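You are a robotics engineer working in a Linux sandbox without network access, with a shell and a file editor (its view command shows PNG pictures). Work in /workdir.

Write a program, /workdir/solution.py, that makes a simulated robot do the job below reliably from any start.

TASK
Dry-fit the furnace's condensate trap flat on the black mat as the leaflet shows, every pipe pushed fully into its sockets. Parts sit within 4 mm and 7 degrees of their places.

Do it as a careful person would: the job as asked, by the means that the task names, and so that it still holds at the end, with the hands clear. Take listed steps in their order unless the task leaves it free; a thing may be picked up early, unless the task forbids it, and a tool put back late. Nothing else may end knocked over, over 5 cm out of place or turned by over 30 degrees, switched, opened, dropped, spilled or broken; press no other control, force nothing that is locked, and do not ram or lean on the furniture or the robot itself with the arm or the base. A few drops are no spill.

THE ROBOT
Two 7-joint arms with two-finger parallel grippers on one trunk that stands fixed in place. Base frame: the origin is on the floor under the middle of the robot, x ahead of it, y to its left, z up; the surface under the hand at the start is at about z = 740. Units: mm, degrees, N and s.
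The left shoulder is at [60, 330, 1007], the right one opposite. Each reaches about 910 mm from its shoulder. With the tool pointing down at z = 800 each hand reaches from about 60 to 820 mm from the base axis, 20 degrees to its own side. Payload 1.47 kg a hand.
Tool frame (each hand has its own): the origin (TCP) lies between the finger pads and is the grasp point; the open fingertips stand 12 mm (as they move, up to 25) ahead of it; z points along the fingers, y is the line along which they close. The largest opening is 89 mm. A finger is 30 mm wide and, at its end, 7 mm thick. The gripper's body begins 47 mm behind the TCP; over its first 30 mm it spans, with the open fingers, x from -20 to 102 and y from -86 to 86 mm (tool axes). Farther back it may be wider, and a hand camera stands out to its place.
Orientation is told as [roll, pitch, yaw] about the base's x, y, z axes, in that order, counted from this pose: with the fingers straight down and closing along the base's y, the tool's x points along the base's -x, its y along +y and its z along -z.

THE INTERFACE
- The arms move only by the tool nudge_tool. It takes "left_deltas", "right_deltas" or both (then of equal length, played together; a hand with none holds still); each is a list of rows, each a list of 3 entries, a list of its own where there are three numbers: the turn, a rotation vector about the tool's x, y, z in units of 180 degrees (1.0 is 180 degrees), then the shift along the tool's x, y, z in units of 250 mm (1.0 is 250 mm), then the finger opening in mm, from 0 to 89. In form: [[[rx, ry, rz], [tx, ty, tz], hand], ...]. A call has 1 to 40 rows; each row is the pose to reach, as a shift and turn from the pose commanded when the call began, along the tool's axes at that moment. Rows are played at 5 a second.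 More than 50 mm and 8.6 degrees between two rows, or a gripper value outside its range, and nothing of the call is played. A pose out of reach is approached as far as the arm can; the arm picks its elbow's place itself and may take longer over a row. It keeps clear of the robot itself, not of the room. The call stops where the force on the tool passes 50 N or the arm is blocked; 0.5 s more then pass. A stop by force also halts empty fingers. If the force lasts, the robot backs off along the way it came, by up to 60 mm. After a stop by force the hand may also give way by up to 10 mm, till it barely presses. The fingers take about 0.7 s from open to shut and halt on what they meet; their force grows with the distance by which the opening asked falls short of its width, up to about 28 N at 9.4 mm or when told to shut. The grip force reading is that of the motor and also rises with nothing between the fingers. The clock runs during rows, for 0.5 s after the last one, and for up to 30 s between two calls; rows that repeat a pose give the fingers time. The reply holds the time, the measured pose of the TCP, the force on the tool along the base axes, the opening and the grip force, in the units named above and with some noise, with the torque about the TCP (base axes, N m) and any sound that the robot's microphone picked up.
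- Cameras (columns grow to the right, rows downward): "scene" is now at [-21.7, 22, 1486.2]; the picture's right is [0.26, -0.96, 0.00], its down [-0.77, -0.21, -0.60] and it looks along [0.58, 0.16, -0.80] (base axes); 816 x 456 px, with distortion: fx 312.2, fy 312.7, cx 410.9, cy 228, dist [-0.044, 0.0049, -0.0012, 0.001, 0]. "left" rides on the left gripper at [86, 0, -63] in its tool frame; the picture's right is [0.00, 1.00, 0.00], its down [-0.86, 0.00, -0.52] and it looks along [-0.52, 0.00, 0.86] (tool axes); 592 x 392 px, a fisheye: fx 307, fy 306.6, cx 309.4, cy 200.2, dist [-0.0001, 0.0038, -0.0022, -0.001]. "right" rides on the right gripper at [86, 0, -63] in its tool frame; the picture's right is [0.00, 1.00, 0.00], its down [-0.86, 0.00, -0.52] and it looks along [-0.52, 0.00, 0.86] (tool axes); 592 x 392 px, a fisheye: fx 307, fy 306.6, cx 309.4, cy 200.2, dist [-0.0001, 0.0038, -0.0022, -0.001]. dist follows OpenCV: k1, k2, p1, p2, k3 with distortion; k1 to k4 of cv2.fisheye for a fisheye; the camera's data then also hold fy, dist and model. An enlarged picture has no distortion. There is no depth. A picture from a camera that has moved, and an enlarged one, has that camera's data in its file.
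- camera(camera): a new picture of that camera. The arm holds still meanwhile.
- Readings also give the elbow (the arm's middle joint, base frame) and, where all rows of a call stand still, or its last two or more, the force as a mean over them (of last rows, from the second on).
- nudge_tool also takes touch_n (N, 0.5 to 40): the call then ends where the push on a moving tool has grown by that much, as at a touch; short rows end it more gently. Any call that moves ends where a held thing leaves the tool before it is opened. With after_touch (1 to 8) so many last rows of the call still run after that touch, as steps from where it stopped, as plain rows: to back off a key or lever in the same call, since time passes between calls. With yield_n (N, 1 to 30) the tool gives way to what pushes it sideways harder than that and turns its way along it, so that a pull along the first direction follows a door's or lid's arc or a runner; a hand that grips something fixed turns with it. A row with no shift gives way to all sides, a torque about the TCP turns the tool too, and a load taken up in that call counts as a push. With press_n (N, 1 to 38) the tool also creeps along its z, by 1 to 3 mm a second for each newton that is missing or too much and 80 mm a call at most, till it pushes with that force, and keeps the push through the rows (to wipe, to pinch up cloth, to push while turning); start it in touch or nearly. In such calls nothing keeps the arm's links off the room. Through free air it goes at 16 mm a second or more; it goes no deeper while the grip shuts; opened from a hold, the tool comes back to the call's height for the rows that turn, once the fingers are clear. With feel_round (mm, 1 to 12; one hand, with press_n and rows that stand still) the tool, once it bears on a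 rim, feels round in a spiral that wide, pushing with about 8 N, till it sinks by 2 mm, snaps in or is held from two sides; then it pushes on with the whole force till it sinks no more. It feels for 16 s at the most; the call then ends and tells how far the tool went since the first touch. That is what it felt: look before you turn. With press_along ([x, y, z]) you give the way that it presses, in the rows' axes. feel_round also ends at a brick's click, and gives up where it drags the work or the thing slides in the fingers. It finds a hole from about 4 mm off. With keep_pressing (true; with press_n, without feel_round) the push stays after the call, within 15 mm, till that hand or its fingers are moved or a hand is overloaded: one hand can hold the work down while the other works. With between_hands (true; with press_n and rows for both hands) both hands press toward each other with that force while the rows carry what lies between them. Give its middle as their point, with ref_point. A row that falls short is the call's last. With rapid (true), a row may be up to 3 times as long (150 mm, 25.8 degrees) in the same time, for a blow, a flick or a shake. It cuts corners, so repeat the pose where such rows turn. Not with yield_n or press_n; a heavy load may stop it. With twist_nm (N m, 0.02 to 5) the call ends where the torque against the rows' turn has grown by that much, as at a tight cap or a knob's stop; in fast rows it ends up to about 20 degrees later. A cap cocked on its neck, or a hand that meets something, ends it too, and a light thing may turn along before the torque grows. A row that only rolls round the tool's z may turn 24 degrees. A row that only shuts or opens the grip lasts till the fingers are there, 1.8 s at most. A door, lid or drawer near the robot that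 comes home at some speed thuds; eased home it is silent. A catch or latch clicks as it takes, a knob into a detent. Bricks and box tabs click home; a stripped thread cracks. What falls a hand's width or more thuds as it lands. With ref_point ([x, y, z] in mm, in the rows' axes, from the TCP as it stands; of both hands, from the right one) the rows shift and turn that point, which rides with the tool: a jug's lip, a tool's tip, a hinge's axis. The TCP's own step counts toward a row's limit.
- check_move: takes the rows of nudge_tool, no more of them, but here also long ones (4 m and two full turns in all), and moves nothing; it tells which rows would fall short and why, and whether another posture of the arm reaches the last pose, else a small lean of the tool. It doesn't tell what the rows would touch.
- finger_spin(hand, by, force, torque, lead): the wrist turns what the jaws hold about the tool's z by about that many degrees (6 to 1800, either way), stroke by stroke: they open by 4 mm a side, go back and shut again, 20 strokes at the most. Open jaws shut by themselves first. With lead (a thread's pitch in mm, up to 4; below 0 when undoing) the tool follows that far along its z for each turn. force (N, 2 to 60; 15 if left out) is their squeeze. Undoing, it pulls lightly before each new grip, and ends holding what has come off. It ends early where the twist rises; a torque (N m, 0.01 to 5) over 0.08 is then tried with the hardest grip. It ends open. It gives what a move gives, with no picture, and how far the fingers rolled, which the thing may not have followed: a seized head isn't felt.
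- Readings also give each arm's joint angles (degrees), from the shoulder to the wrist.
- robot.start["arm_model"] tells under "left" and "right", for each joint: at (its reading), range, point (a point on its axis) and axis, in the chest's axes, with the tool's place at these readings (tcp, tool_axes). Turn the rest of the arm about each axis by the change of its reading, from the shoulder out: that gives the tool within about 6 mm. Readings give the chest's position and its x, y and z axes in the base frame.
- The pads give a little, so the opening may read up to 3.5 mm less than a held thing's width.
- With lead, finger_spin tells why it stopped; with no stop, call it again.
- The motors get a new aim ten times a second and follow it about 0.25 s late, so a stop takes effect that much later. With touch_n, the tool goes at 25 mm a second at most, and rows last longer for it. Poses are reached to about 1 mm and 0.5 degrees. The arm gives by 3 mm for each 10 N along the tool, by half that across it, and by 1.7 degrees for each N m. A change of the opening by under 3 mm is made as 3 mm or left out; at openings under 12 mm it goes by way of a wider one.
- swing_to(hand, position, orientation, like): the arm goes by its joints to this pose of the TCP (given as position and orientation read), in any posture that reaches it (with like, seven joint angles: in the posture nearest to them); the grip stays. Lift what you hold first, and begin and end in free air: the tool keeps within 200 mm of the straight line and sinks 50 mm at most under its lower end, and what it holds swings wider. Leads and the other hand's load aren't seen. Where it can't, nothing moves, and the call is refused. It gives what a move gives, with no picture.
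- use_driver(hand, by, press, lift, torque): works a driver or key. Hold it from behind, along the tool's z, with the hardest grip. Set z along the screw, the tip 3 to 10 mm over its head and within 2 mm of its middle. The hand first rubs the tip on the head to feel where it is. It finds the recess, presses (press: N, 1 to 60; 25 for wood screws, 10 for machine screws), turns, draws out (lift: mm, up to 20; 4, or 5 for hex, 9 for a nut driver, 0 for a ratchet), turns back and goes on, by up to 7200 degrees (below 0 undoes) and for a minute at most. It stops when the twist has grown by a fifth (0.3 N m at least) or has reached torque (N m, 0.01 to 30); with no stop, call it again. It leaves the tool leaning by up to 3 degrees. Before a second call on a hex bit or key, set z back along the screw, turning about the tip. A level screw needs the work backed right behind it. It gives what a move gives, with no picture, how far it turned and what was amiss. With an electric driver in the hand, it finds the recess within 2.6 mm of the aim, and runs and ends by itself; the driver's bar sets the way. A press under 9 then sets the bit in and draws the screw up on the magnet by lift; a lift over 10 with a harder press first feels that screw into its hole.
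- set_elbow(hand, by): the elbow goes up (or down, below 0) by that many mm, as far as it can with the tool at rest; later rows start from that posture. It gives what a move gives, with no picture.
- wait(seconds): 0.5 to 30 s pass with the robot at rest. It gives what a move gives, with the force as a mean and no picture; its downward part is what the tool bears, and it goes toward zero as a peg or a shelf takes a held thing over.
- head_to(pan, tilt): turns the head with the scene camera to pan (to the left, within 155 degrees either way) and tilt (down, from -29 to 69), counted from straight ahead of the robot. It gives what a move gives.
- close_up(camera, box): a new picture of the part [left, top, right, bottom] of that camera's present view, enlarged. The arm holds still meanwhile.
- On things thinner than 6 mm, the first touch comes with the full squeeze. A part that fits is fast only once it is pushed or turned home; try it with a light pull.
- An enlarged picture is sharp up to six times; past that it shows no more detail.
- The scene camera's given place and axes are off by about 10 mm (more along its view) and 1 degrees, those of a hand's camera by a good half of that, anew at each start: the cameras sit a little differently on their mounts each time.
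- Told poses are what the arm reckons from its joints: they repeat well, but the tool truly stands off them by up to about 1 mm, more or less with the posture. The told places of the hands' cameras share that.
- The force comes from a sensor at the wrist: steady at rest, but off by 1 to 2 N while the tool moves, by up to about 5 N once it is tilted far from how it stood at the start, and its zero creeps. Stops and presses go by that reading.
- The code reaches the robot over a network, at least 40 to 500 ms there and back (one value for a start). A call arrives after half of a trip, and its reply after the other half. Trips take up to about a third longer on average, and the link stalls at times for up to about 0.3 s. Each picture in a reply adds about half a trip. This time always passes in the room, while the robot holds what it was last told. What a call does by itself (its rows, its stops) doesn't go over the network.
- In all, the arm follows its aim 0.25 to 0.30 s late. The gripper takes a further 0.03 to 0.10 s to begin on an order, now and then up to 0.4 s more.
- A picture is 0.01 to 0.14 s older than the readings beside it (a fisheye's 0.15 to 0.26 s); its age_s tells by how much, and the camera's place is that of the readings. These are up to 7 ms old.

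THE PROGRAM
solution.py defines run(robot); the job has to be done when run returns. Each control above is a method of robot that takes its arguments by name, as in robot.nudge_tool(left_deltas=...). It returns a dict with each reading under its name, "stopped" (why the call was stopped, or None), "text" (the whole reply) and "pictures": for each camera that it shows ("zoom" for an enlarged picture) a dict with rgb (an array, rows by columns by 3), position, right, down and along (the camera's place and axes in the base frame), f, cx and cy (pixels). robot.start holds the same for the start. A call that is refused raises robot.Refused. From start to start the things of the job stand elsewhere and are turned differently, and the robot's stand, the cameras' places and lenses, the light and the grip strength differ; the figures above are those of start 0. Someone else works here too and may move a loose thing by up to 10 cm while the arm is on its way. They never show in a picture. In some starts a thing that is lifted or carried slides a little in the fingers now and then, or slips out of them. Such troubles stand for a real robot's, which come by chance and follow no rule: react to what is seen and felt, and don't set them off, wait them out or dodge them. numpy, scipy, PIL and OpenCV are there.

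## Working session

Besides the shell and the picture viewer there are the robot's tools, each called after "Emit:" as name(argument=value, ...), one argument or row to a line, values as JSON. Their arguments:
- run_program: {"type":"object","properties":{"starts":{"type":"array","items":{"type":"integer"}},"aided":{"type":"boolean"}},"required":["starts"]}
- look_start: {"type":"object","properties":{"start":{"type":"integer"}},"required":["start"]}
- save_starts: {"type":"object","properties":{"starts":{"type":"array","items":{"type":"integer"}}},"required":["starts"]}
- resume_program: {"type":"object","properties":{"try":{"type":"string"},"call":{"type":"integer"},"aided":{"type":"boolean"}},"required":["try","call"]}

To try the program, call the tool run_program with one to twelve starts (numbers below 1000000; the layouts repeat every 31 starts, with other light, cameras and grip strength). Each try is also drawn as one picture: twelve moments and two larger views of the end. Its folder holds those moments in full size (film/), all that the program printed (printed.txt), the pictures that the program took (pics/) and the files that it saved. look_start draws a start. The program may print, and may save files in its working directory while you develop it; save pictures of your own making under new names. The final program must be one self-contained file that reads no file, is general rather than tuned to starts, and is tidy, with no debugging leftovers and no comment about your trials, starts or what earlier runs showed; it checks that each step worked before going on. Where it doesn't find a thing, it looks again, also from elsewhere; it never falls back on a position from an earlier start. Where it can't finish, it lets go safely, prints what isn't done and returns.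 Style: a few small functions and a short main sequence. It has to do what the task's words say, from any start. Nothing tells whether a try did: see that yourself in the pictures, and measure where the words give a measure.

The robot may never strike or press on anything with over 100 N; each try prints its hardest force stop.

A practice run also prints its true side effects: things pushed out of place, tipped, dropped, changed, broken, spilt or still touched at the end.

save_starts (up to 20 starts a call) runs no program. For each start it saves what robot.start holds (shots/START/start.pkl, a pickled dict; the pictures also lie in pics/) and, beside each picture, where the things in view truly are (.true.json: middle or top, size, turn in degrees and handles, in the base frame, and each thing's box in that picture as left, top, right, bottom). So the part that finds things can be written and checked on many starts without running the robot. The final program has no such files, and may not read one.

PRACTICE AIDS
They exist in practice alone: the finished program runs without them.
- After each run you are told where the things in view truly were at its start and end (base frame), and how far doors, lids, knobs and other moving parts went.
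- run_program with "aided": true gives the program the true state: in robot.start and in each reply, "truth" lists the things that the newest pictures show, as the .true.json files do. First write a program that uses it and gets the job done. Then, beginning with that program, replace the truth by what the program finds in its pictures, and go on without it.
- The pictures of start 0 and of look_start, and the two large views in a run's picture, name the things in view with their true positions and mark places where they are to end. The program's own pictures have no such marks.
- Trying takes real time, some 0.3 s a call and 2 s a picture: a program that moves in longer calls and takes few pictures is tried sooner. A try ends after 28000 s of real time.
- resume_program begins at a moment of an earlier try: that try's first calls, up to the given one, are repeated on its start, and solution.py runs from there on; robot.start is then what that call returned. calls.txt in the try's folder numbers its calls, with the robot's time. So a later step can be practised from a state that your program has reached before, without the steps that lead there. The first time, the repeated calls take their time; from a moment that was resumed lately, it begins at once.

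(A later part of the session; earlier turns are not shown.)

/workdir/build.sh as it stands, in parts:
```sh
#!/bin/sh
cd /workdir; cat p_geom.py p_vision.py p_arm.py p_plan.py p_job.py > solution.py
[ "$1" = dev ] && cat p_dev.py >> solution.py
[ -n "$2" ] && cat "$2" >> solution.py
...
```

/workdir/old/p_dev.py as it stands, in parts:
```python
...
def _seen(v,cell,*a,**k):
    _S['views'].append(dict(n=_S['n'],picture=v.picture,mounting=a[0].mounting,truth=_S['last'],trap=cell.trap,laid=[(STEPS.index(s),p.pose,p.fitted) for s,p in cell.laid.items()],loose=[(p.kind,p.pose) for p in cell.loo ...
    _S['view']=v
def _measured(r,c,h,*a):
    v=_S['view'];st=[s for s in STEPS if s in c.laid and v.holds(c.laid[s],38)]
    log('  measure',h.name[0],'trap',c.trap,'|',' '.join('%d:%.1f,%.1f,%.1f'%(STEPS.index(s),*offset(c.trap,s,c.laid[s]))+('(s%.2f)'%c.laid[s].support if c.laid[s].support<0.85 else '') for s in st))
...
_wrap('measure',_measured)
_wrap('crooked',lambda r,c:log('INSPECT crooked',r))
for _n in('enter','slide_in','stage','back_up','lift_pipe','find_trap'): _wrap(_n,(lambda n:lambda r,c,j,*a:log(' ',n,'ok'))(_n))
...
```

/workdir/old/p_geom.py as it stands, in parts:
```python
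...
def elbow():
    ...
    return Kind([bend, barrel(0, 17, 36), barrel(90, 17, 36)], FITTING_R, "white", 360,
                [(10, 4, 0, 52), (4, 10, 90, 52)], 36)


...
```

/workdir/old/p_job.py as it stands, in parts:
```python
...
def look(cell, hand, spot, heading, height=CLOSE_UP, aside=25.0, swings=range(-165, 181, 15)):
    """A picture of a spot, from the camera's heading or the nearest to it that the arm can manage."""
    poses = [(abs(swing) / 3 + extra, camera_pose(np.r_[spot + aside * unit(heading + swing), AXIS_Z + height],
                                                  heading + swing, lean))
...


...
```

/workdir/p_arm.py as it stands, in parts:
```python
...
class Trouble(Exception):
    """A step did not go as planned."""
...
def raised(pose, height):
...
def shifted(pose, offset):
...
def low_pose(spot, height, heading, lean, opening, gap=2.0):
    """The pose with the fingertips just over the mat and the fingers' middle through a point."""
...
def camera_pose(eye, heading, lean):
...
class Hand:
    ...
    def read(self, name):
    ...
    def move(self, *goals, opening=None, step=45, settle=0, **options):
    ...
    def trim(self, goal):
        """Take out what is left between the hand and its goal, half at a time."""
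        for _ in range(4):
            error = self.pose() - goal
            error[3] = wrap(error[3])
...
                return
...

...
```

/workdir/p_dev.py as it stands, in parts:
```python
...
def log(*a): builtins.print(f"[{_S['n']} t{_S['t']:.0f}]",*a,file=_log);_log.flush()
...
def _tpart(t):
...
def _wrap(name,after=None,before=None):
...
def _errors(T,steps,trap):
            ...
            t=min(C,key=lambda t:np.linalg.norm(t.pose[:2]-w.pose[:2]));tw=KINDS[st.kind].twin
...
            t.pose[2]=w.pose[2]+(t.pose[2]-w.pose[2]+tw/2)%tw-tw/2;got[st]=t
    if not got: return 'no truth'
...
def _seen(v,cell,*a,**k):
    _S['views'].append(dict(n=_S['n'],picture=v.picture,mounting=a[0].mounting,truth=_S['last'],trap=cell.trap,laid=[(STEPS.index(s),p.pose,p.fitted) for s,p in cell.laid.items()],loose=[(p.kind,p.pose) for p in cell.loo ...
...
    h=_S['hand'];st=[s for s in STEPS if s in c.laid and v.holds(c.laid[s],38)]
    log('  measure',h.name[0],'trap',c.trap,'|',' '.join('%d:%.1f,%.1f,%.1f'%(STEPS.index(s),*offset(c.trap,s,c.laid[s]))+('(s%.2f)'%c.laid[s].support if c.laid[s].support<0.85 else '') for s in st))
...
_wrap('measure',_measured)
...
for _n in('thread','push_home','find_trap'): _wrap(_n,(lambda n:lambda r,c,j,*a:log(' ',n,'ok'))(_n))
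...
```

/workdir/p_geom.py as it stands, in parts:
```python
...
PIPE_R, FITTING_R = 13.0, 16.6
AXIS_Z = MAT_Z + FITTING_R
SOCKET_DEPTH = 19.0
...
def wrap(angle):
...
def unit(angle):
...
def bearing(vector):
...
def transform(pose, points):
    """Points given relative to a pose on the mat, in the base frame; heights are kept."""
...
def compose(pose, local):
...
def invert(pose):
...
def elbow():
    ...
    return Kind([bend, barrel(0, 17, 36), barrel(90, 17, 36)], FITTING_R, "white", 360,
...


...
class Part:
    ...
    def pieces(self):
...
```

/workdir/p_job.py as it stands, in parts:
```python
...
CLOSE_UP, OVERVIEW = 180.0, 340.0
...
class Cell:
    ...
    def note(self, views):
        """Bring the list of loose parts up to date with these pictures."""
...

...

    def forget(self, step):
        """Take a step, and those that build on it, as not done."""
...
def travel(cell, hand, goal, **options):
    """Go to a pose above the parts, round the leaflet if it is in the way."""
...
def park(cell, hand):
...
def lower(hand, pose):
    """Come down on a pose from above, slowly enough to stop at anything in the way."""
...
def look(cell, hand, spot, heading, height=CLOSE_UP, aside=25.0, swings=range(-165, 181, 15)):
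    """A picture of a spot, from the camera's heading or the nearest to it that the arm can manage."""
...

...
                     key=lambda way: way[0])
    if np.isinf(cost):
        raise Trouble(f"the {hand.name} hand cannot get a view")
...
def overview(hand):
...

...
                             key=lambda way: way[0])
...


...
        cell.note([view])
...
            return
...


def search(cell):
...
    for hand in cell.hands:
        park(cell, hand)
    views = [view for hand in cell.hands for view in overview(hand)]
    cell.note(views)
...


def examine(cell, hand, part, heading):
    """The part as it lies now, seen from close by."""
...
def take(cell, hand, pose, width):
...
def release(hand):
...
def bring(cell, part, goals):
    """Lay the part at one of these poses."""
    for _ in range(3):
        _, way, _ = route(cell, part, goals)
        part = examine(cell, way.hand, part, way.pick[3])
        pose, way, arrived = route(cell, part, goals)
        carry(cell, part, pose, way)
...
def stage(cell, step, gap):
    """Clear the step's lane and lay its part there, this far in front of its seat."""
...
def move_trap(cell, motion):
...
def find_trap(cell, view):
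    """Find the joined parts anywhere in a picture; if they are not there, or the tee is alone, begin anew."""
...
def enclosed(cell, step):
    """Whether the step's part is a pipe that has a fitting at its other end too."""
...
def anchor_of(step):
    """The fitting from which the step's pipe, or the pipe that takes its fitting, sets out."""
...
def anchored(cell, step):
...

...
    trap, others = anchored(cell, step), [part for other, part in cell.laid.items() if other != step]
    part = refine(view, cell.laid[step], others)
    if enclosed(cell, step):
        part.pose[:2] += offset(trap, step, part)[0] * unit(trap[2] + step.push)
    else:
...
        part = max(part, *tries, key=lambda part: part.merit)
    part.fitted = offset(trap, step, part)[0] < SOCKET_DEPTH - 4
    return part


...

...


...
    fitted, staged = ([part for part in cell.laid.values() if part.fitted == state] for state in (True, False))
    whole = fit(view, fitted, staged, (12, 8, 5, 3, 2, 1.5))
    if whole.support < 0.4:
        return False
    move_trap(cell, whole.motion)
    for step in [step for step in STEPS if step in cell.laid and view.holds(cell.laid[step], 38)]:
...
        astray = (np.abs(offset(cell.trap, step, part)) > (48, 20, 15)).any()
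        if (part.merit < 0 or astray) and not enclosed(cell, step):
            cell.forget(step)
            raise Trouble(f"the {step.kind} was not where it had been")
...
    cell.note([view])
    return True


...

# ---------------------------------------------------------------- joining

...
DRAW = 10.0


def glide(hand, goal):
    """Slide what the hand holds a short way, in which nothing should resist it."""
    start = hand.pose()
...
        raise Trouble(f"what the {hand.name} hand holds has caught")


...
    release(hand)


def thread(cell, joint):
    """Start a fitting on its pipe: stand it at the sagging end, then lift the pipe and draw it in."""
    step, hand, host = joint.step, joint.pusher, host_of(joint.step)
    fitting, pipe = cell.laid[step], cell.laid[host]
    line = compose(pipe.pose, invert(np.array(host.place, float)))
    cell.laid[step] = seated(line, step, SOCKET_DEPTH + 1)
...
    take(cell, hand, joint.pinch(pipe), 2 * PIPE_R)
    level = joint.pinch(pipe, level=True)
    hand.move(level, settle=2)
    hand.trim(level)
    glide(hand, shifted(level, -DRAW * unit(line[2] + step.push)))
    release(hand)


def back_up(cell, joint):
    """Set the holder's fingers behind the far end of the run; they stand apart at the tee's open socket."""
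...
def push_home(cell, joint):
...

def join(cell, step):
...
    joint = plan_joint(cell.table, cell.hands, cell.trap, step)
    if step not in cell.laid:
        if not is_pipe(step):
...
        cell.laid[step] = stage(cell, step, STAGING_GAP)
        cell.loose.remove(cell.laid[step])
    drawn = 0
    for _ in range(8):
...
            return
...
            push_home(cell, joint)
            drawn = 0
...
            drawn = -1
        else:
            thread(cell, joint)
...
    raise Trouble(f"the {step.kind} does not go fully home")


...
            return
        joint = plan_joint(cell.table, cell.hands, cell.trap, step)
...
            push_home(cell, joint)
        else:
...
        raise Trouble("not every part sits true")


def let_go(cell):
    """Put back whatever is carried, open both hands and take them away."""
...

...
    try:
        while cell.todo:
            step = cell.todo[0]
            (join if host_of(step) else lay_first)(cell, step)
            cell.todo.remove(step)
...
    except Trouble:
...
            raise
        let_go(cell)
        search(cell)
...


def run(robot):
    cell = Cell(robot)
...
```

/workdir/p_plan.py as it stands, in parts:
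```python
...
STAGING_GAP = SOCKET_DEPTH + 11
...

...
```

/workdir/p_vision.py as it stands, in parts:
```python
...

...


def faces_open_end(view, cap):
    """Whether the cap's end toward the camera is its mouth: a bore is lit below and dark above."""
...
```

```bash
cd /workdir && cat > tmp/ed.py <<'EOF'
def sub(path, old, new, count=1):
    s=open(path).read()
    assert s.count(old)>=1, (path, old)
    open(path,'w').write(s.replace(old,new) if count==0 else s.replace(old,new,count))
def between(path, a, b, new):
    s=open(path).read();i=s.index(a);j=s.index(b,i) if b else len(s)
    open(path,'w').write(s[:i]+new+s[j:])
EOF
python3 - <<'EOF'
import sys;sys.path.insert(0,'tmp')
from ed import *
sub('p_geom.py','[(10, 4, 0, 52), (4, 10, 90, 52)], 36)','[(35, 0, 90, 33), (0, 35, 0, 33)], 35)')
sub('p_arm.py','''        for _ in range(3):
            error = self.pose() - goal
            error[3] = wrap(error[3])
            if np.linalg.norm(error[:3]) < 0.5 and abs(error[3]) < 0.4:''','''        for _ in range(4):
            error = self.pose() - goal
            error[3] = wrap(error[3])
            if np.linalg.norm(error[:3]) < 0.65 and abs(error[3]) < 0.4:''')
sub('p_vision.py','def faces_open_end(','''def strays(view, parts):
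    """The middles of the light patches, about the size of a part, that none of these parts accounts for."""
    xy, lighter = top_view(view)
    outlines = [view.flatten(piece) for part in parts for piece in part.pieces()]
    known = cv2.dilate(footprint(outlines, xy[0, 0], lighter.shape, 2.5), np.ones((5, 5)))
    patches = cv2.morphologyEx(np.uint8((lighter > 0.5) & (known == 0)), cv2.MORPH_OPEN, np.ones((5, 5)))
    _, _, sizes, middles = cv2.connectedComponentsWithStats(patches)
    spots = xy[0, 0] + 2.5 * middles[(sizes[:, -1] > 60) & (sizes[:, -1] < 700), ::-1]
    return list(spots[view.slant(spots) < 35])


def faces_open_end(''')
sub('p_plan.py',"SAG, PINCH_AT = 3.2, 22.0  # how low a pipe's free end hangs, and how far behind it the pipe is gripped","SAG, PINCH_AT = 2.6, 22.0  # how far a pipe's free end has to be raised, and how far behind it the pipe is gripped")
between('p_job.py','    poses = [(abs(swing) / 3','    if np.isinf(cost):','''    def option(swing, lean, pull):
        eye = spot + aside * unit(heading + swing) + pull * unit(bearing(hand.shoulder[:2] - spot))
        pose = camera_pose(np.r_[eye, AXIS_Z + height], heading + swing, lean)
        return abs(swing) / 3 + abs(lean + 15) + 1.5 * pull + cell.table.strain(hand, pose), pose

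    cost, pose = min((option(*choice) for choice in product(swings, (-15, -5, -25), (0, 35, 70))),
                     key=lambda way: way[0])
''')
between('p_job.py','def search(','def examine(','''def brush(cell, hand, spot, heading):
    """Draw the fingertips over a spot, just above the parts that lie flat, to topple one that does not."""
    strokes = [[low_pose(spot + reach * unit(heading), AXIS_Z, heading + side, 0, 0, gap=2 * FITTING_R + 2)
                for reach in (-50, 30)] for side in (90, -90)]
    cost, (start, end) = min(((sum(cell.table.strain(hand, pose) for pose in stroke), stroke) for stroke in strokes),
                             key=lambda way: way[0])
    if np.isfinite(cost):
        travel(cell, hand, raised(start, LIFT), opening=0)
        lower(hand, start)
        hand.move(end, step=4, touch_n=12)


def uncover(cell, spot):
    """Look closely at something that was not recognised, and brush over it till it is."""
    hand = cell.hands[int(spot[1] < 0)]
    for heading in (0, 110, -110, 55, -55, None):
        view = look(cell, hand, spot, 0)
        cell.note([view])
        spots = [other for other in cell.unknown([view]) if np.linalg.norm(other - spot) < 90]
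        if not spots or heading is None:
            return
        spot = spots[0]
        brush(cell, hand, spot, heading)


def search(cell):
    """Look over the whole mat again, and closer if a part is missing."""
    for hand in cell.hands:
        park(cell, hand)
    views = [view for hand in cell.hands for view in overview(hand)]
    cell.note(views)
    for spot in cell.unknown(views)[:3]:
        if len(cell.loose) + len(cell.laid) < len(STEPS):
            uncover(cell, spot)


''')
sub('p_job.py','    def forget(self','''    def unknown(self, views):
        """The spots on the mat where these pictures show something that is not a known part."""
        spots = [spot for view in views for spot in strays(view, self.others(None))]
        return [spot for spot in spots if self.table.read(self.table.from_edge, spot[None]) > 15]

    def forget(self''')
between('p_job.py','def locate(','# ---------------------------------------------------------------- joining','''def locate(cell, view, step, reach):
    """A step's part in a picture: where it last lay, or up to so far out along the line of its socket."""
    trap, others = anchored(cell, step), [part for other, part in cell.laid.items() if other != step]
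    part = refine(view, cell.laid[step], others)
    if enclosed(cell, step):
        part.pose[:2] += offset(trap, step, part)[0] * unit(trap[2] + step.push)
    else:
        tries = [refine(view, seated(trap, step, gap), others) for gap in range(0, reach + 1, 7)]
        part = max(part, *tries, key=lambda part: part.merit)
    part.fitted = offset(trap, step, part)[0] < SOCKET_DEPTH - 4
    return part


def best_frame(cell, steps):
    """The pose of the trap that suits the parts of these steps best."""
    def misfit(trap):
        return np.ravel([offset(trap, step, cell.laid[step]) * (1, 1, 0.5) for step in steps])

    return least_squares(misfit, cell.trap, loss="soft_l1").x


def measure(cell, view, current=None):
    """Find the trap as a whole, then each of its parts that is in view; False if it is not there."""
    fitted, staged = ([part for part in cell.laid.values() if part.fitted == state] for state in (True, False))
    whole = fit(view, fitted, staged, (12, 8, 5, 3, 2, 1.5))
    if whole.support < 0.4:
        return False
    move_trap(cell, whole.motion)
    for step in [step for step in STEPS if step in cell.laid and view.holds(cell.laid[step], 38)]:
        part = cell.laid[step] = locate(cell, view, step, 42 if step == current else 14)
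        astray = (np.abs(offset(cell.trap, step, part)) > (48, 20, 15)).any()
        if (part.merit < 0 or astray) and not enclosed(cell, step):
            cell.forget(step)
            raise Trouble(f"the {step.kind} was not where it had been")
    settled = [step for step, part in cell.laid.items() if part.fitted and step != current and not enclosed(cell, step)]
    cell.trap = best_frame(cell, settled or STEPS[:1])
    cell.note([view])
    return True


def inspect(cell, hand, spot, heading, height, aside=25.0, current=None):
    if not measure(cell, look(cell, hand, spot, heading, height, aside), current):
        find_trap(cell, look(cell, hand, transform(cell.trap, TRAP_MIDDLE), heading, OVERVIEW))
        raise Trouble("the trap was not where it had been")


def inspect_joint(cell, joint):
    """Look with the pusher's camera; how far the step's part is out of its seat, aside and turned."""
    step = joint.step
    rear = ends(step)[0] - STAGING_GAP
    front = np.linalg.norm(np.subtract(step.place, anchor_of(step).place)[:2]) + 25
    inspect(cell, joint.pusher, on_line(cell.trap, step, (rear + front) / 2), cell.trap[2] + step.push + joint.flip,
            max(CLOSE_UP, 1.1 * (front - rear)), current=step)
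    return offset(anchored(cell, step), step, cell.laid[step])


def faults(cell):
    """Look at the whole trap; for the tee and for each run's last part, how much setting it right would gain."""
    inspect(cell, cell.hands[0], transform(cell.trap, TRAP_MIDDLE), 0, 300, 55)
    steps = [step for step in STEPS if not enclosed(cell, step)]
    gains = {STEPS[0]: 2.5 * abs(offset(cell.trap, STEPS[0], cell.laid[STEPS[0]])[2])}
    for end in RUN_ENDS:
        line = invert(line_of(seated(cell.trap, end), end))
        shifts = [transform(line, [cell.laid[step].pose[:2], seated(cell.trap, step).pose[:2]]) for step in steps]
        along = [seen[0] - place[0] for seen, place in shifts if abs(place[1]) < 1]
        _, aside, spin = offset(cell.trap, end, cell.laid[end])
        gains[end] = max(np.ptp(along), *np.abs(along), abs(aside), abs(spin) / 2)
    return gains


''')
between('p_job.py','SQUEEZE_N, JAM_N','def back_up(','''SQUEEZE_N = 2.5
DRAW = 10.0


def glide(hand, goal):
    """Slide what the hand holds a short way, in which nothing should resist it."""
    start = hand.pose()
    hand.move(goal, step=1.5, settle=1)
    if np.linalg.norm(hand.read("position") - goal[:3]) > 3.5:
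        hand.move(start, step=3)
        raise Trouble(f"what the {hand.name} hand holds has caught")


def set_down(cell, joint, part, goal, rise=0.0):
    """Grip a fitting and shift it to a pose nearby, raised a little on the way."""
    hand = joint.pusher
    take(cell, hand, joint.grip(part), 2 * FITTING_R)
    hand.move(raised(joint.grip(part), rise))
    glide(hand, raised(joint.grip(goal), rise))
    hand.move(joint.grip(goal), settle=2)
    hand.trim(joint.grip(goal))
    release(hand)


def thread(cell, joint):
    """Start a fitting on its pipe: stand it at the sagging end, then lift the pipe and draw it in."""
    step, hand, host = joint.step, joint.pusher, host_of(joint.step)
    fitting, pipe = cell.laid[step], cell.laid[host]
    line = compose(pipe.pose, invert(np.array(host.place, float)))
    cell.laid[step] = seated(line, step, SOCKET_DEPTH + 1)
    set_down(cell, joint, fitting, cell.laid[step], rise=3)
    take(cell, hand, joint.pinch(pipe), 2 * PIPE_R)
    level = joint.pinch(pipe, level=True)
    hand.move(level, settle=2)
    hand.trim(level)
    glide(hand, shifted(level, -DRAW * unit(line[2] + step.push)))
    release(hand)


''')
between('p_job.py','def join(','def let_go(','''def join(cell, step):
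    """Fit a step's part, if it is not in yet, and see that it sits."""
    joint = plan_joint(cell.table, cell.hands, cell.trap, step)
    if step not in cell.laid:
        if not is_pipe(step):
            join(cell, host_of(step))
        cell.laid[step] = stage(cell, step, STAGING_GAP)
        cell.loose.remove(cell.laid[step])
    drawn = 0
    for _ in range(8):
        gap, _, spin = inspect_joint(cell, joint)
        if gap < 2.2 and abs(spin) < 5:
            return
        if is_pipe(step) or gap < SOCKET_DEPTH + drawn - 2.5:
            push_home(cell, joint)
            drawn = 0
        elif cell.laid[step].support < 0.78 and drawn >= 0:
            brush(cell, joint.pusher, cell.laid[step].pose[:2], cell.trap[2] + step.push)
            drawn = -1
        else:
            thread(cell, joint)
            drawn = DRAW
    raise Trouble(f"the {step.kind} does not go fully home")


def true_up(cell):
    """Set the tee straight, or push a run together again, for as long as that is worth it."""
    for _ in range(10):
        step, gain = max(faults(cell).items(), key=lambda entry: entry[1])
        if gain < 2:
            return
        joint = plan_joint(cell.table, cell.hands, cell.trap, step)
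        inspect_joint(cell, joint)
        if host_of(step):
            push_home(cell, joint)
        else:
            set_down(cell, joint, cell.laid[step], seated(cell.trap, step))
    if max(faults(cell).values()) > 4:
        raise Trouble("not every part sits true")


''')
between('p_job.py','def build(','def run(','''def build(cell, setbacks=10):
    """Do the leaflet's steps in order; after a setback, look over the mat and go on from what is there."""
    try:
        while cell.todo:
            step = cell.todo[0]
            (join if host_of(step) else lay_first)(cell, step)
            cell.todo.remove(step)
        true_up(cell)
    except Trouble:
        if not setbacks:
            raise
        let_go(cell)
        search(cell)
        build(cell, setbacks - 1)


''')
# dev shim
sub('p_dev.py',"def _measured(r,c,h,*a):\n    v=_S['view'];","def _measured(r,c,v,*a):\n    h=_S['hand'];")
sub('p_dev.py',"    _S['view']=v\n","    _S['hand']=a[0]\n")
sub('p_dev.py',"_wrap('crooked',lambda r,c:log('INSPECT crooked',r))","_wrap('faults',lambda r,c:log('INSPECT',{STEPS.index(s):round(float(g),1) for s,g in r.items()}))\n_wrap('brush',None,lambda c,h,*a:log(' BRUSH',h.name[0],*a))\n_wrap('uncover',None,lambda c,*a:log(' UNCOVER',*a))")
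sub('p_dev.py',"            t.pose[2]=w.pose[2]+","            if st.kind in('barb','adapter','cap') and abs(wrap(t.pose[2]-w.pose[2]))>90: t=_tpart({**t.raw,'yaw':t.raw['yaw']+180})\n            t.pose[2]=w.pose[2]+")
EOF
./build.sh dev; grep -n "def plan_joint" -A22 p_plan.py | sed -n 5,14p
```

```text
1451 solution.py
205-    def cost(joint):
206-        grip, hold = joint.grip(seated(trap, step)), joint.backing(trap)
207-        apart = (hold[:2] - grip[:2]) @ way - reach_toward(grip, way) - reach_toward(hold, -way)
208-        if apart < 12 or (grip[1] - hold[1]) * joint.pusher.side < -60:
209-            return np.inf
210-        poses = [joint.grip(seated(trap, step, STAGING_GAP))]
211-        if not is_pipe(step):
212-            poses.append(joint.pinch(seated(trap, host_of(step))))
213-        strain = sum(table.strain(joint.pusher, pose) for pose in poses) + table.strain(joint.holder, hold)
214-        return strain + 1.5 * max(45 - apart, 0) + abs(joint.lean) + 2 * abs(joint.hold_lean)
```

```bash
cd /workdir && wc -l p_*.py && cat build.sh && cat p_job.py
```

```text
  138 p_arm.py
   97 p_dev.py
  141 p_geom.py
  585 p_job.py
  221 p_plan.py
  269 p_vision.py
 1451 total
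#!/bin/sh
cd /workdir; cat p_geom.py p_vision.py p_arm.py p_plan.py p_job.py > solution.py
[ "$1" = dev ] && cat p_dev.py >> solution.py
[ -n "$2" ] && cat "$2" >> solution.py
python3 -m py_compile solution.py && wc -l solution.py
# ---------------------------------------------------------------- moving about and looking

CLEAR_Z = 812.0
CLOSE_UP, OVERVIEW = 180.0, 340.0
SURVEY = [((580, 430, 1120), 90, -20), ((580, 230, 1120), 90, -20), ((560, 280, 1080), 0, -15),
          ((580, 370, 1080), -90, -12), ((580, 90, 1120), -90, -20)]


class Cell:
    """The robot's hands, and what is known of the table, the loose parts and the trap."""

    def __init__(self, robot):
        readings = dict(robot.start)
        self.hands = [Hand(robot, readings, name) for name in ("left", "right")]
        self.table = None
        self.trap = None
        self.loose = []
        self.laid = {}  # the part of each step, once it lies in its seat or in front of it
        self.todo = list(STEPS)

    def home(self):
        """Where the trap is built: as near as leaves room for the first elbow at the mat's edge."""
        return np.array([max(self.table.near_edge + 220, 520), 45, 0])

    def partner(self, hand):
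        return self.hands[hand is self.hands[0]]

    def others(self, part):
        return [other for other in [*self.laid.values(), *self.loose] if other is not part]

    def note(self, views):
        """Bring the list of loose parts up to date with these pictures."""
        laid = list(self.laid.values())
        kept = disjoint([part for part in self.loose if not any(view.holds(part, 30) for view in views)], laid)
        seen = [part for view in views for part in detect(view, laid) if self.table.on_mat(part) > 0]
        self.loose = kept + disjoint(seen, laid + kept)

    def unknown(self, views):
        """The spots on the mat where these pictures show something that is not a known part."""
        spots = [spot for view in views for spot in strays(view, self.others(None))]
        return [spot for spot in spots if self.table.read(self.table.from_edge, spot[None]) > 15]

    def forget(self, step):
        """Take a step, and those that build on it, as not done."""
        self.laid.pop(step, None)
        self.todo = [other for other in STEPS if other == step or other in self.todo]
        for other in STEPS:
            if host_of(other) == step:
                self.forget(other)


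def rise(hand):
    if hand.pose()[2] < CLEAR_Z - 6:
        hand.move(raised(hand.pose(), CLEAR_Z - hand.pose()[2]), step=25)


def travel(cell, hand, goal, **options):
    """Go to a pose above the parts, round the leaflet if it is in the way."""
    rise(hand)
    start = hand.pose()
    for limit in (np.inf, *range(800, 399, -50)):
        route = [start, *(np.r_[min(pose[0], limit), pose[1:]] for pose in (start, goal)), goal]
        if all(cell.table.headroom(pose) > 4 for pose in hand.between(*route[1:3], 20)[:-1]):
            break
    stops = [pose for before, pose in zip(route, route[1:]) if not np.array_equal(before, pose)]
    hand.move(*stops or [goal], **options)


def beside(cell, hand, pose):
    """A pose to this hand's side of another, where it can turn without touching the other hand."""
    poses = [pose + (back, 120 * hand.side, 30, 0, 0) for back in (0, -40)]
    return min(poses, key=lambda pose: cell.table.strain(hand, pose))


def withdraw(cell, hand):
    rise(hand)
    if np.linalg.norm(hand.read("position") - cell.partner(hand).read("position")) < 340:
        hand.move(beside(cell, hand, hand.pose()))


def park(cell, hand):
    if np.linalg.norm(hand.read("position") - hand.rest[:3]) > 20:
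        withdraw(cell, hand)
        travel(cell, hand, hand.rest)
        hand.unwind()


def lower(hand, pose):
    """Come down on a pose from above, slowly enough to stop at anything in the way."""
    hand.move(pose, touch_n=12)
    if hand.read("position")[2] - pose[2] > 4:
        raise Trouble(f"the {hand.name} hand met something on its way down")
    hand.trim(pose)


def look(cell, hand, spot, heading, height=CLOSE_UP, aside=25.0, swings=range(-165, 181, 15)):
    """A picture of a spot, from the camera's heading or the nearest to it that the arm can manage."""
    def option(swing, lean, pull):
        eye = spot + aside * unit(heading + swing) + pull * unit(bearing(hand.shoulder[:2] - spot))
        pose = camera_pose(np.r_[eye, AXIS_Z + height], heading + swing, lean)
        return abs(swing) / 3 + abs(lean + 15) + 1.5 * pull + cell.table.strain(hand, pose), pose

    cost, pose = min((option(*choice) for choice in product(swings, (-15, -5, -25), (0, 35, 70))),
                     key=lambda way: way[0])
    if np.isinf(cost):
        raise Trouble(f"the {hand.name} hand cannot get a view")
    park(cell, cell.partner(hand))
    travel(cell, hand, pose, settle=5, opening=89)
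    return hand.picture()


def overview(hand):
    views = []
    for (x, y, z), heading, lean in SURVEY:
        hand.move(camera_pose((x, y * hand.side, z), heading * hand.side, lean), settle=5, opening=89)
        views.append(hand.picture())
    hand.move(hand.rest)
    hand.unwind()
    return views


def survey(cell):
    """Map the table and the parts, and find how each hand's camera sits."""
    views = {hand: overview(hand) for hand in cell.hands}
    for hand in cell.hands:
        hand.mounting = calibrate(views[hand])
    every = [view for own in views.values() for view in own]
    cell.table = Table(every)
    cell.note(every)
    for hand in cell.hands:
        mark = min(cell.loose, key=lambda part: np.linalg.norm(part.pose[:2] - (500, 250 * hand.side)))
        views[hand] += [look(cell, hand, mark.pose[:2], heading) for heading in (90, 0, -90)]
        hand.mounting = calibrate(views[hand])


def brush(cell, hand, spot, heading):
    """Draw the fingertips over a spot, just above the parts that lie flat, to topple one that does not."""
    strokes = [[low_pose(spot + reach * unit(heading), AXIS_Z, heading + side, 0, 0, gap=2 * FITTING_R + 2)
                for reach in (-50, 30)] for side in (90, -90)]
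    cost, (start, end) = min(((sum(cell.table.strain(hand, pose) for pose in stroke), stroke) for stroke in strokes),
                             key=lambda way: way[0])
    if np.isfinite(cost):
        travel(cell, hand, raised(start, LIFT), opening=0)
        lower(hand, start)
        hand.move(end, step=4, touch_n=12)


def uncover(cell, spot):
    """Look closely at something that was not recognised, and brush over it till it is."""
    hand = cell.hands[int(spot[1] < 0)]
    for heading in (0, 110, -110, 55, -55, None):
        view = look(cell, hand, spot, 0)
        cell.note([view])
        spots = [other for other in cell.unknown([view]) if np.linalg.norm(other - spot) < 90]
        if not spots or heading is None:
            return
        spot = spots[0]
        brush(cell, hand, spot, heading)


def search(cell):
    """Look over the whole mat again, and closer if a part is missing."""
    for hand in cell.hands:
        park(cell, hand)
    views = [view for hand in cell.hands for view in overview(hand)]
    cell.note(views)
    for spot in cell.unknown(views)[:3]:
        if len(cell.loose) + len(cell.laid) < len(STEPS):
            uncover(cell, spot)


def examine(cell, hand, part, heading):
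    """The part as it lies now, seen from close by."""
    for height in (CLOSE_UP, OVERVIEW, CLOSE_UP, OVERVIEW, CLOSE_UP):
        cell.note([look(cell, hand, part.pose[:2], heading, height)])
        same = [(np.linalg.norm(other.pose[:2] - part.pose[:2]), other) for other in cell.loose if other.kind == part.kind]
        distance, nearest = min(same, key=lambda entry: entry[0], default=(np.inf, None))
        if distance < 40 and height == CLOSE_UP:
            return orient_cap(cell, hand, nearest) if part.kind == "cap" else nearest
        if height == OVERVIEW:
            if distance > 250:
                break
            part = nearest
    raise Trouble(f"the {part.kind} is not where it was")


def orient_cap(cell, hand, cap):
    """The cap's outline is much the same either way round, so look into one of its ends."""
    view = look(cell, hand, cap.pose[:2], cap.pose[2], 160, aside=125, swings=(0, 180, 20, -20, 160, 200))
    seen = refine(view, cap, cell.others(cap))
    mouth_faces_camera = (view.eye[:2] - cap.pose[:2]) @ unit(cap.pose[2]) < 0
    if faces_open_end(view, seen) != mouth_faces_camera:
        cap.pose[2] += 180
    return cap


# ---------------------------------------------------------------- fetching

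def take(cell, hand, pose, width):
    travel(cell, hand, raised(pose, LIFT), opening=min(width + 12, 89))
    lower(hand, pose)
    hand.source = pose
    hand.set_opening(width - 12)
    if not hand.holds(width):
        raise Trouble(f"the {hand.name} hand did not get a grip")


def release(hand):
    hand.set_opening(min(hand.read("opening") + 13, 89))


def carry(cell, part, goal, way):
    hand = way.hand
    park(cell, cell.partner(hand))
    stops = detour(cell.table, way, cell.table.room(cell.others(part))), raised(way.place, LIFT)
    take(cell, hand, way.pick, way.width)
    hand.move(raised(way.pick, LIFT), step=20)
    for stop in stops:
        travel(cell, hand, stop, step=35)
    lower(hand, raised(way.place, 0.5))
    if not hand.holds(way.width):
        raise Trouble(f"the {part.kind} slipped out")
    part.pose = goal.copy()
    release(hand)
    hand.move(raised(way.place, LIFT), step=25)


def route(cell, part, goals):
    """The next pose to lay the part at, and how: at a goal if possible, else on the way to one."""
    table, room = cell.table, cell.table.room(cell.others(part))
    for goal in goals:
        for way in carries(table, cell.hands, part, goal, room)[:1]:
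            return goal, way, True
    for goal in goals[:1]:
        for stop in islice(free_poses(table, part, room, (part.pose[:2] + 2 * goal[:2]) / 3), 300):
            if carries(table, cell.hands, part.at(stop), goal, room):
                for way in carries(table, cell.hands, part, stop, room)[:1]:
                    return stop, way, False
    raise Trouble(f"no way to move the {part.kind}")


def bring(cell, part, goals):
    """Lay the part at one of these poses."""
    for _ in range(3):
        _, way, _ = route(cell, part, goals)
        part = examine(cell, way.hand, part, way.pick[3])
        pose, way, arrived = route(cell, part, goals)
        carry(cell, part, pose, way)
        if arrived:
            return part
    raise Trouble(f"the {part.kind} did not get to its place")


def lane(trap, step):
    """Points that cover the space which a step needs for its part and the fingers."""
    rear = ends(step)[0] - STAGING_GAP - 30
    front = np.subtract(step.backstop, step.place[:2]) @ unit(step.push) + 55
    points = grid(np.array([rear, -55]), (int((front - rear) / 5), 23), 5).reshape(-1, 2)
    return transform(line_of(seated(trap, step), step), points)


def in_the_way(cell, step):
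    points = lane(cell.trap, step)
    return [part for part in cell.loose if cell.table.room([part])(points).min() < 2]


def set_aside(cell, part):
    """Lay a part where none of the steps needs the space."""
    lanes = np.vstack([lane(cell.trap, step) for step in STEPS])
    room = cell.table.room(cell.others(part))
    poses = (pose for pose in free_poses(cell.table, part, room, part.pose[:2])
             if np.linalg.norm(lanes - pose[:2], axis=1).min() > 75)
    bring(cell, part, list(islice(poses, 20)))


def stage(cell, step, gap):
    """Clear the step's lane and lay its part there, this far in front of its seat."""
    goal = seated(cell.trap, step, gap).pose
    for _ in range(8):
        blocking = in_the_way(cell, step)
        stock = [part for part in cell.loose if part.kind == step.kind]
        if not stock:
            raise Trouble(f"the {step.kind} is not to be seen")
        part = min(stock, key=lambda part: (part not in blocking, np.linalg.norm(part.pose[:2] - goal[:2])))
        blocking = [other for other in blocking if other is not part]
        if not blocking:
            return bring(cell, part, [goal])
        set_aside(cell, blocking[0])
    raise Trouble(f"no room for the {step.kind}")


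# ---------------------------------------------------------------- measuring the trap

def joined(cell, trap):
    """The parts that have been joined, as they would lie in a true trap at this pose."""
    return [seated(trap, step) for step, part in cell.laid.items() if part.fitted]


def move_trap(cell, motion):
    cell.trap = compose(motion, cell.trap)
    cell.laid = {step: part.at(compose(motion, part.pose)) for step, part in cell.laid.items()}


def find_trap(cell, view):
    """Find the joined parts anywhere in a picture; if they are not there, or the tee is alone, begin anew."""
    shape = [piece for part in joined(cell, np.zeros(3)) for piece in part.pieces()]
    fits = [(fit(view, joined(cell, pose)), pose) for pose in matches(top_view(view), shape, np.arange(0, 360, 6))]
    best, pose = max(fits, key=lambda entry: entry[0].support * entry[0].length, default=(Fit(None, 0, 0), None))
    if best.support > 0.7 and len(joined(cell, pose)) > 1:
        move_trap(cell, compose(compose(best.motion, pose), invert(cell.trap)))
    else:
        cell.forget(STEPS[0])


def enclosed(cell, step):
    """Whether the step's part is a pipe that has a fitting at its other end too."""
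    return is_pipe(step) and any(host_of(other) == step for other in cell.laid)


def anchor_of(step):
    """The fitting from which the step's pipe, or the pipe that takes its fitting, sets out."""
    host = host_of(step) or step
    return host_of(host) if is_pipe(host) else host


def anchored(cell, step):
    """The trap's frame, shifted to where the step's anchor was seen."""
    anchor = anchor_of(step)
    return cell.trap + (cell.laid[anchor].pose - seated(cell.trap, anchor).pose) * (1, 1, 0)


def locate(cell, view, step, reach):
    """A step's part in a picture: where it last lay, or up to so far out along the line of its socket."""
    trap, others = anchored(cell, step), [part for other, part in cell.laid.items() if other != step]
    part = refine(view, cell.laid[step], others)
    if enclosed(cell, step):
        part.pose[:2] += offset(trap, step, part)[0] * unit(trap[2] + step.push)
    else:
        tries = [refine(view, seated(trap, step, gap), others) for gap in range(0, reach + 1, 7)]
        part = max(part, *tries, key=lambda part: part.merit)
    part.fitted = offset(trap, step, part)[0] < SOCKET_DEPTH - 4
    return part


def best_frame(cell, steps):
    """The pose of the trap that suits the parts of these steps best."""
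    def misfit(trap):
        return np.ravel([offset(trap, step, cell.laid[step]) * (1, 1, 0.5) for step in steps])

    return least_squares(misfit, cell.trap, loss="soft_l1").x


def measure(cell, view, current=None):
    """Find the trap as a whole, then each of its parts that is in view; False if it is not there."""
    fitted, staged = ([part for part in cell.laid.values() if part.fitted == state] for state in (True, False))
    whole = fit(view, fitted, staged, (12, 8, 5, 3, 2, 1.5))
    if whole.support < 0.4:
        return False
    move_trap(cell, whole.motion)
    for step in [step for step in STEPS if step in cell.laid and view.holds(cell.laid[step], 38)]:
        part = cell.laid[step] = locate(cell, view, step, 42 if step == current else 14)
        astray = (np.abs(offset(cell.trap, step, part)) > (48, 20, 15)).any()
        if (part.merit < 0 or astray) and not enclosed(cell, step):
            cell.forget(step)
            raise Trouble(f"the {step.kind} was not where it had been")
    settled = [step for step, part in cell.laid.items() if part.fitted and step != current and not enclosed(cell, step)]
    cell.trap = best_frame(cell, settled or STEPS[:1])
    cell.note([view])
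    return True


def inspect(cell, hand, spot, heading, height, aside=25.0, current=None):
    if not measure(cell, look(cell, hand, spot, heading, height, aside), current):
        find_trap(cell, look(cell, hand, transform(cell.trap, TRAP_MIDDLE), heading, OVERVIEW))
        raise Trouble("the trap was not where it had been")


def inspect_joint(cell, joint):
    """Look with the pusher's camera; how far the step's part is out of its seat, aside and turned."""
    step = joint.step
    rear = ends(step)[0] - STAGING_GAP
    front = np.linalg.norm(np.subtract(step.place, anchor_of(step).place)[:2]) + 25
    inspect(cell, joint.pusher, on_line(cell.trap, step, (rear + front) / 2), cell.trap[2] + step.push + joint.flip,
            max(CLOSE_UP, 1.1 * (front - rear)), current=step)
    return offset(anchored(cell, step), step, cell.laid[step])


def faults(cell):
    """Look at the whole trap; for the tee and for each run's last part, how much setting it right would gain."""
    inspect(cell, cell.hands[0], transform(cell.trap, TRAP_MIDDLE), 0, 300, 55)
    steps = [step for step in STEPS if not enclosed(cell, step)]
    gains = {STEPS[0]: 2.5 * abs(offset(cell.trap, STEPS[0], cell.laid[STEPS[0]])[2])}
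    for end in RUN_ENDS:
        line = invert(line_of(seated(cell.trap, end), end))
        shifts = [transform(line, [cell.laid[step].pose[:2], seated(cell.trap, step).pose[:2]]) for step in steps]
        along = [seen[0] - place[0] for seen, place in shifts if abs(place[1]) < 1]
        _, aside, spin = offset(cell.trap, end, cell.laid[end])
        gains[end] = max(np.ptp(along), *np.abs(along), abs(aside), abs(spin) / 2)
    return gains


# ---------------------------------------------------------------- joining

SQUEEZE_N = 2.5
DRAW = 10.0


def glide(hand, goal):
    """Slide what the hand holds a short way, in which nothing should resist it."""
    start = hand.pose()
    hand.move(goal, step=1.5, settle=1)
    if np.linalg.norm(hand.read("position") - goal[:3]) > 3.5:
        hand.move(start, step=3)
        raise Trouble(f"what the {hand.name} hand holds has caught")


def set_down(cell, joint, part, goal, rise=0.0):
    """Grip a fitting and shift it to a pose nearby, raised a little on the way."""
    hand = joint.pusher
    take(cell, hand, joint.grip(part), 2 * FITTING_R)
    hand.move(raised(joint.grip(part), rise))
    glide(hand, raised(joint.grip(goal), rise))
    hand.move(joint.grip(goal), settle=2)
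    hand.trim(joint.grip(goal))
    release(hand)


def thread(cell, joint):
    """Start a fitting on its pipe: stand it at the sagging end, then lift the pipe and draw it in."""
    step, hand, host = joint.step, joint.pusher, host_of(joint.step)
    fitting, pipe = cell.laid[step], cell.laid[host]
    line = compose(pipe.pose, invert(np.array(host.place, float)))
    cell.laid[step] = seated(line, step, SOCKET_DEPTH + 1)
    set_down(cell, joint, fitting, cell.laid[step], rise=3)
    take(cell, hand, joint.pinch(pipe), 2 * PIPE_R)
    level = joint.pinch(pipe, level=True)
    hand.move(level, settle=2)
    hand.trim(level)
    glide(hand, shifted(level, -DRAW * unit(line[2] + step.push)))
    release(hand)


def back_up(cell, joint):
    """Set the holder's fingers behind the far end of the run; they stand apart at the tee's open socket."""
    hand, clear = joint.holder, joint.backing(cell.trap, 9)
    opening = 14 if joint.step.backstop == STEPS[0].backstop else 0
    travel(cell, hand, beside(cell, hand, raised(clear, LIFT)), opening=opening)
    hand.move(raised(clear, LIFT), settle=2)
    lower(hand, clear)
    hand.move(joint.backing(cell.trap, 1), step=3, settle=2)


def aim(cell, joint, trap, gap):
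    """The pusher's pose that holds its part at the socket's height, this far in front of the seat."""
    part = cell.laid[joint.step]
    return raised(joint.grip(part.at(seated(trap, joint.step, gap).pose)), AXIS_Z - part.height())


def enter(cell, joint):
    """Bring a pipe's end into its socket."""
    step, host = joint.step, host_of(joint.step)
    mouth = on_line(cell.trap, step, ends(step)[1] - SOCKET_DEPTH)
    seen = transform(compose(cell.laid[host].pose, invert(seated(cell.trap, host).pose)), mouth)
    start, goal = (aim(cell, joint, cell.trap + np.r_[seen - mouth, 0], gap) for gap in (STAGING_GAP - 3, 10))
    joint.pusher.move(start, step=4, settle=2)
    joint.pusher.trim(start)
    glide(joint.pusher, goal)


def squeeze(joint, way):
    """Press the run together with the holder, till the pusher feels it."""
    unloaded = joint.pusher.read("wrist_force")[:2]
    for _ in range(6):
        joint.holder.shift(np.r_[-2 * way, 0], settle=2)
        if (unloaded - joint.pusher.read("wrist_force")[:2]) @ way > SQUEEZE_N:
            return


def push_home(cell, joint):
    """Grip the step's part and slide it to the stop, while the other hand backs the trap."""
    step, pusher, holder, part = joint.step, joint.pusher, joint.holder, cell.laid[joint.step]
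    take(cell, pusher, joint.grip(part), 2 * KINDS[step.kind].radius)
    back_up(cell, joint)
    if is_pipe(step) and not part.fitted:
        enter(cell, joint)
    glide(pusher, aim(cell, joint, cell.trap, 0))
    pusher.trim(aim(cell, joint, cell.trap, 0))
    squeeze(joint, unit(cell.trap[2] + step.push))
    holder.move(joint.backing(cell.trap, 9), step=2, settle=2)
    release(pusher)
    cell.laid[step] = seated(cell.trap, step)
    park(cell, holder)


def lay_first(cell, step):
    """Lay the grey tee where the trap is to be built."""
    cell.trap = cell.home()
    tee = examine(cell, cell.hands[0], stage(cell, step, 0), 90)
    if (np.abs(offset(cell.trap, step, tee)) > (6, 8, 3)).any():
        raise Trouble("the grey tee did not stay where it was laid")
    cell.loose.remove(tee)
    cell.trap = compose(tee.pose, invert(np.array(step.place, float)))
    cell.laid[step] = seated(cell.trap, step)


def join(cell, step):
    """Fit a step's part, if it is not in yet, and see that it sits."""
    joint = plan_joint(cell.table, cell.hands, cell.trap, step)
    if step not in cell.laid:
        if not is_pipe(step):
            join(cell, host_of(step))
        cell.laid[step] = stage(cell, step, STAGING_GAP)
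        cell.loose.remove(cell.laid[step])
    drawn = 0
    for _ in range(8):
        gap, _, spin = inspect_joint(cell, joint)
        if gap < 2.2 and abs(spin) < 5:
            return
        if is_pipe(step) or gap < SOCKET_DEPTH + drawn - 2.5:
            push_home(cell, joint)
            drawn = 0
        elif cell.laid[step].support < 0.78 and drawn >= 0:
            brush(cell, joint.pusher, cell.laid[step].pose[:2], cell.trap[2] + step.push)
            drawn = -1
        else:
            thread(cell, joint)
            drawn = DRAW
    raise Trouble(f"the {step.kind} does not go fully home")


def true_up(cell):
    """Set the tee straight, or push a run together again, for as long as that is worth it."""
    for _ in range(10):
        step, gain = max(faults(cell).items(), key=lambda entry: entry[1])
        if gain < 2:
            return
        joint = plan_joint(cell.table, cell.hands, cell.trap, step)
        inspect_joint(cell, joint)
        if host_of(step):
            push_home(cell, joint)
        else:
            set_down(cell, joint, cell.laid[step], seated(cell.trap, step))
    if max(faults(cell).values()) > 4:
        raise Trouble("not every part sits true")


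def let_go(cell):
    """Put back whatever is carried, open both hands and take them away."""
    for hand in cell.hands:
        if hand.read("gripper_force") > 8 and hand.read("opening") > 20:
            if hand.pose()[2] > hand.source[2] + 8:
                travel(cell, hand, raised(hand.source, LIFT), step=35)
                hand.move(hand.source, touch_n=6)
            release(hand)
    for hand in cell.hands:
        park(cell, hand)


def build(cell, setbacks=10):
    """Do the leaflet's steps in order; after a setback, look over the mat and go on from what is there."""
    try:
        while cell.todo:
            step = cell.todo[0]
            (join if host_of(step) else lay_first)(cell, step)
            cell.todo.remove(step)
        true_up(cell)
    except Trouble:
        if not setbacks:
            raise
        let_go(cell)
        search(cell)
        build(cell, setbacks - 1)


def run(robot):
    cell = Cell(robot)
    try:
        for hand in cell.hands:
            hand.unwind()
            hand.move(hand.rest)
        survey(cell)
        build(cell)
    except (Trouble, robot.Refused) as trouble:
        print(f"Not done: {trouble}. Parts that are not fitted: {len(STEPS) - len(cell.laid)}.")
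    let_go(cell)
```

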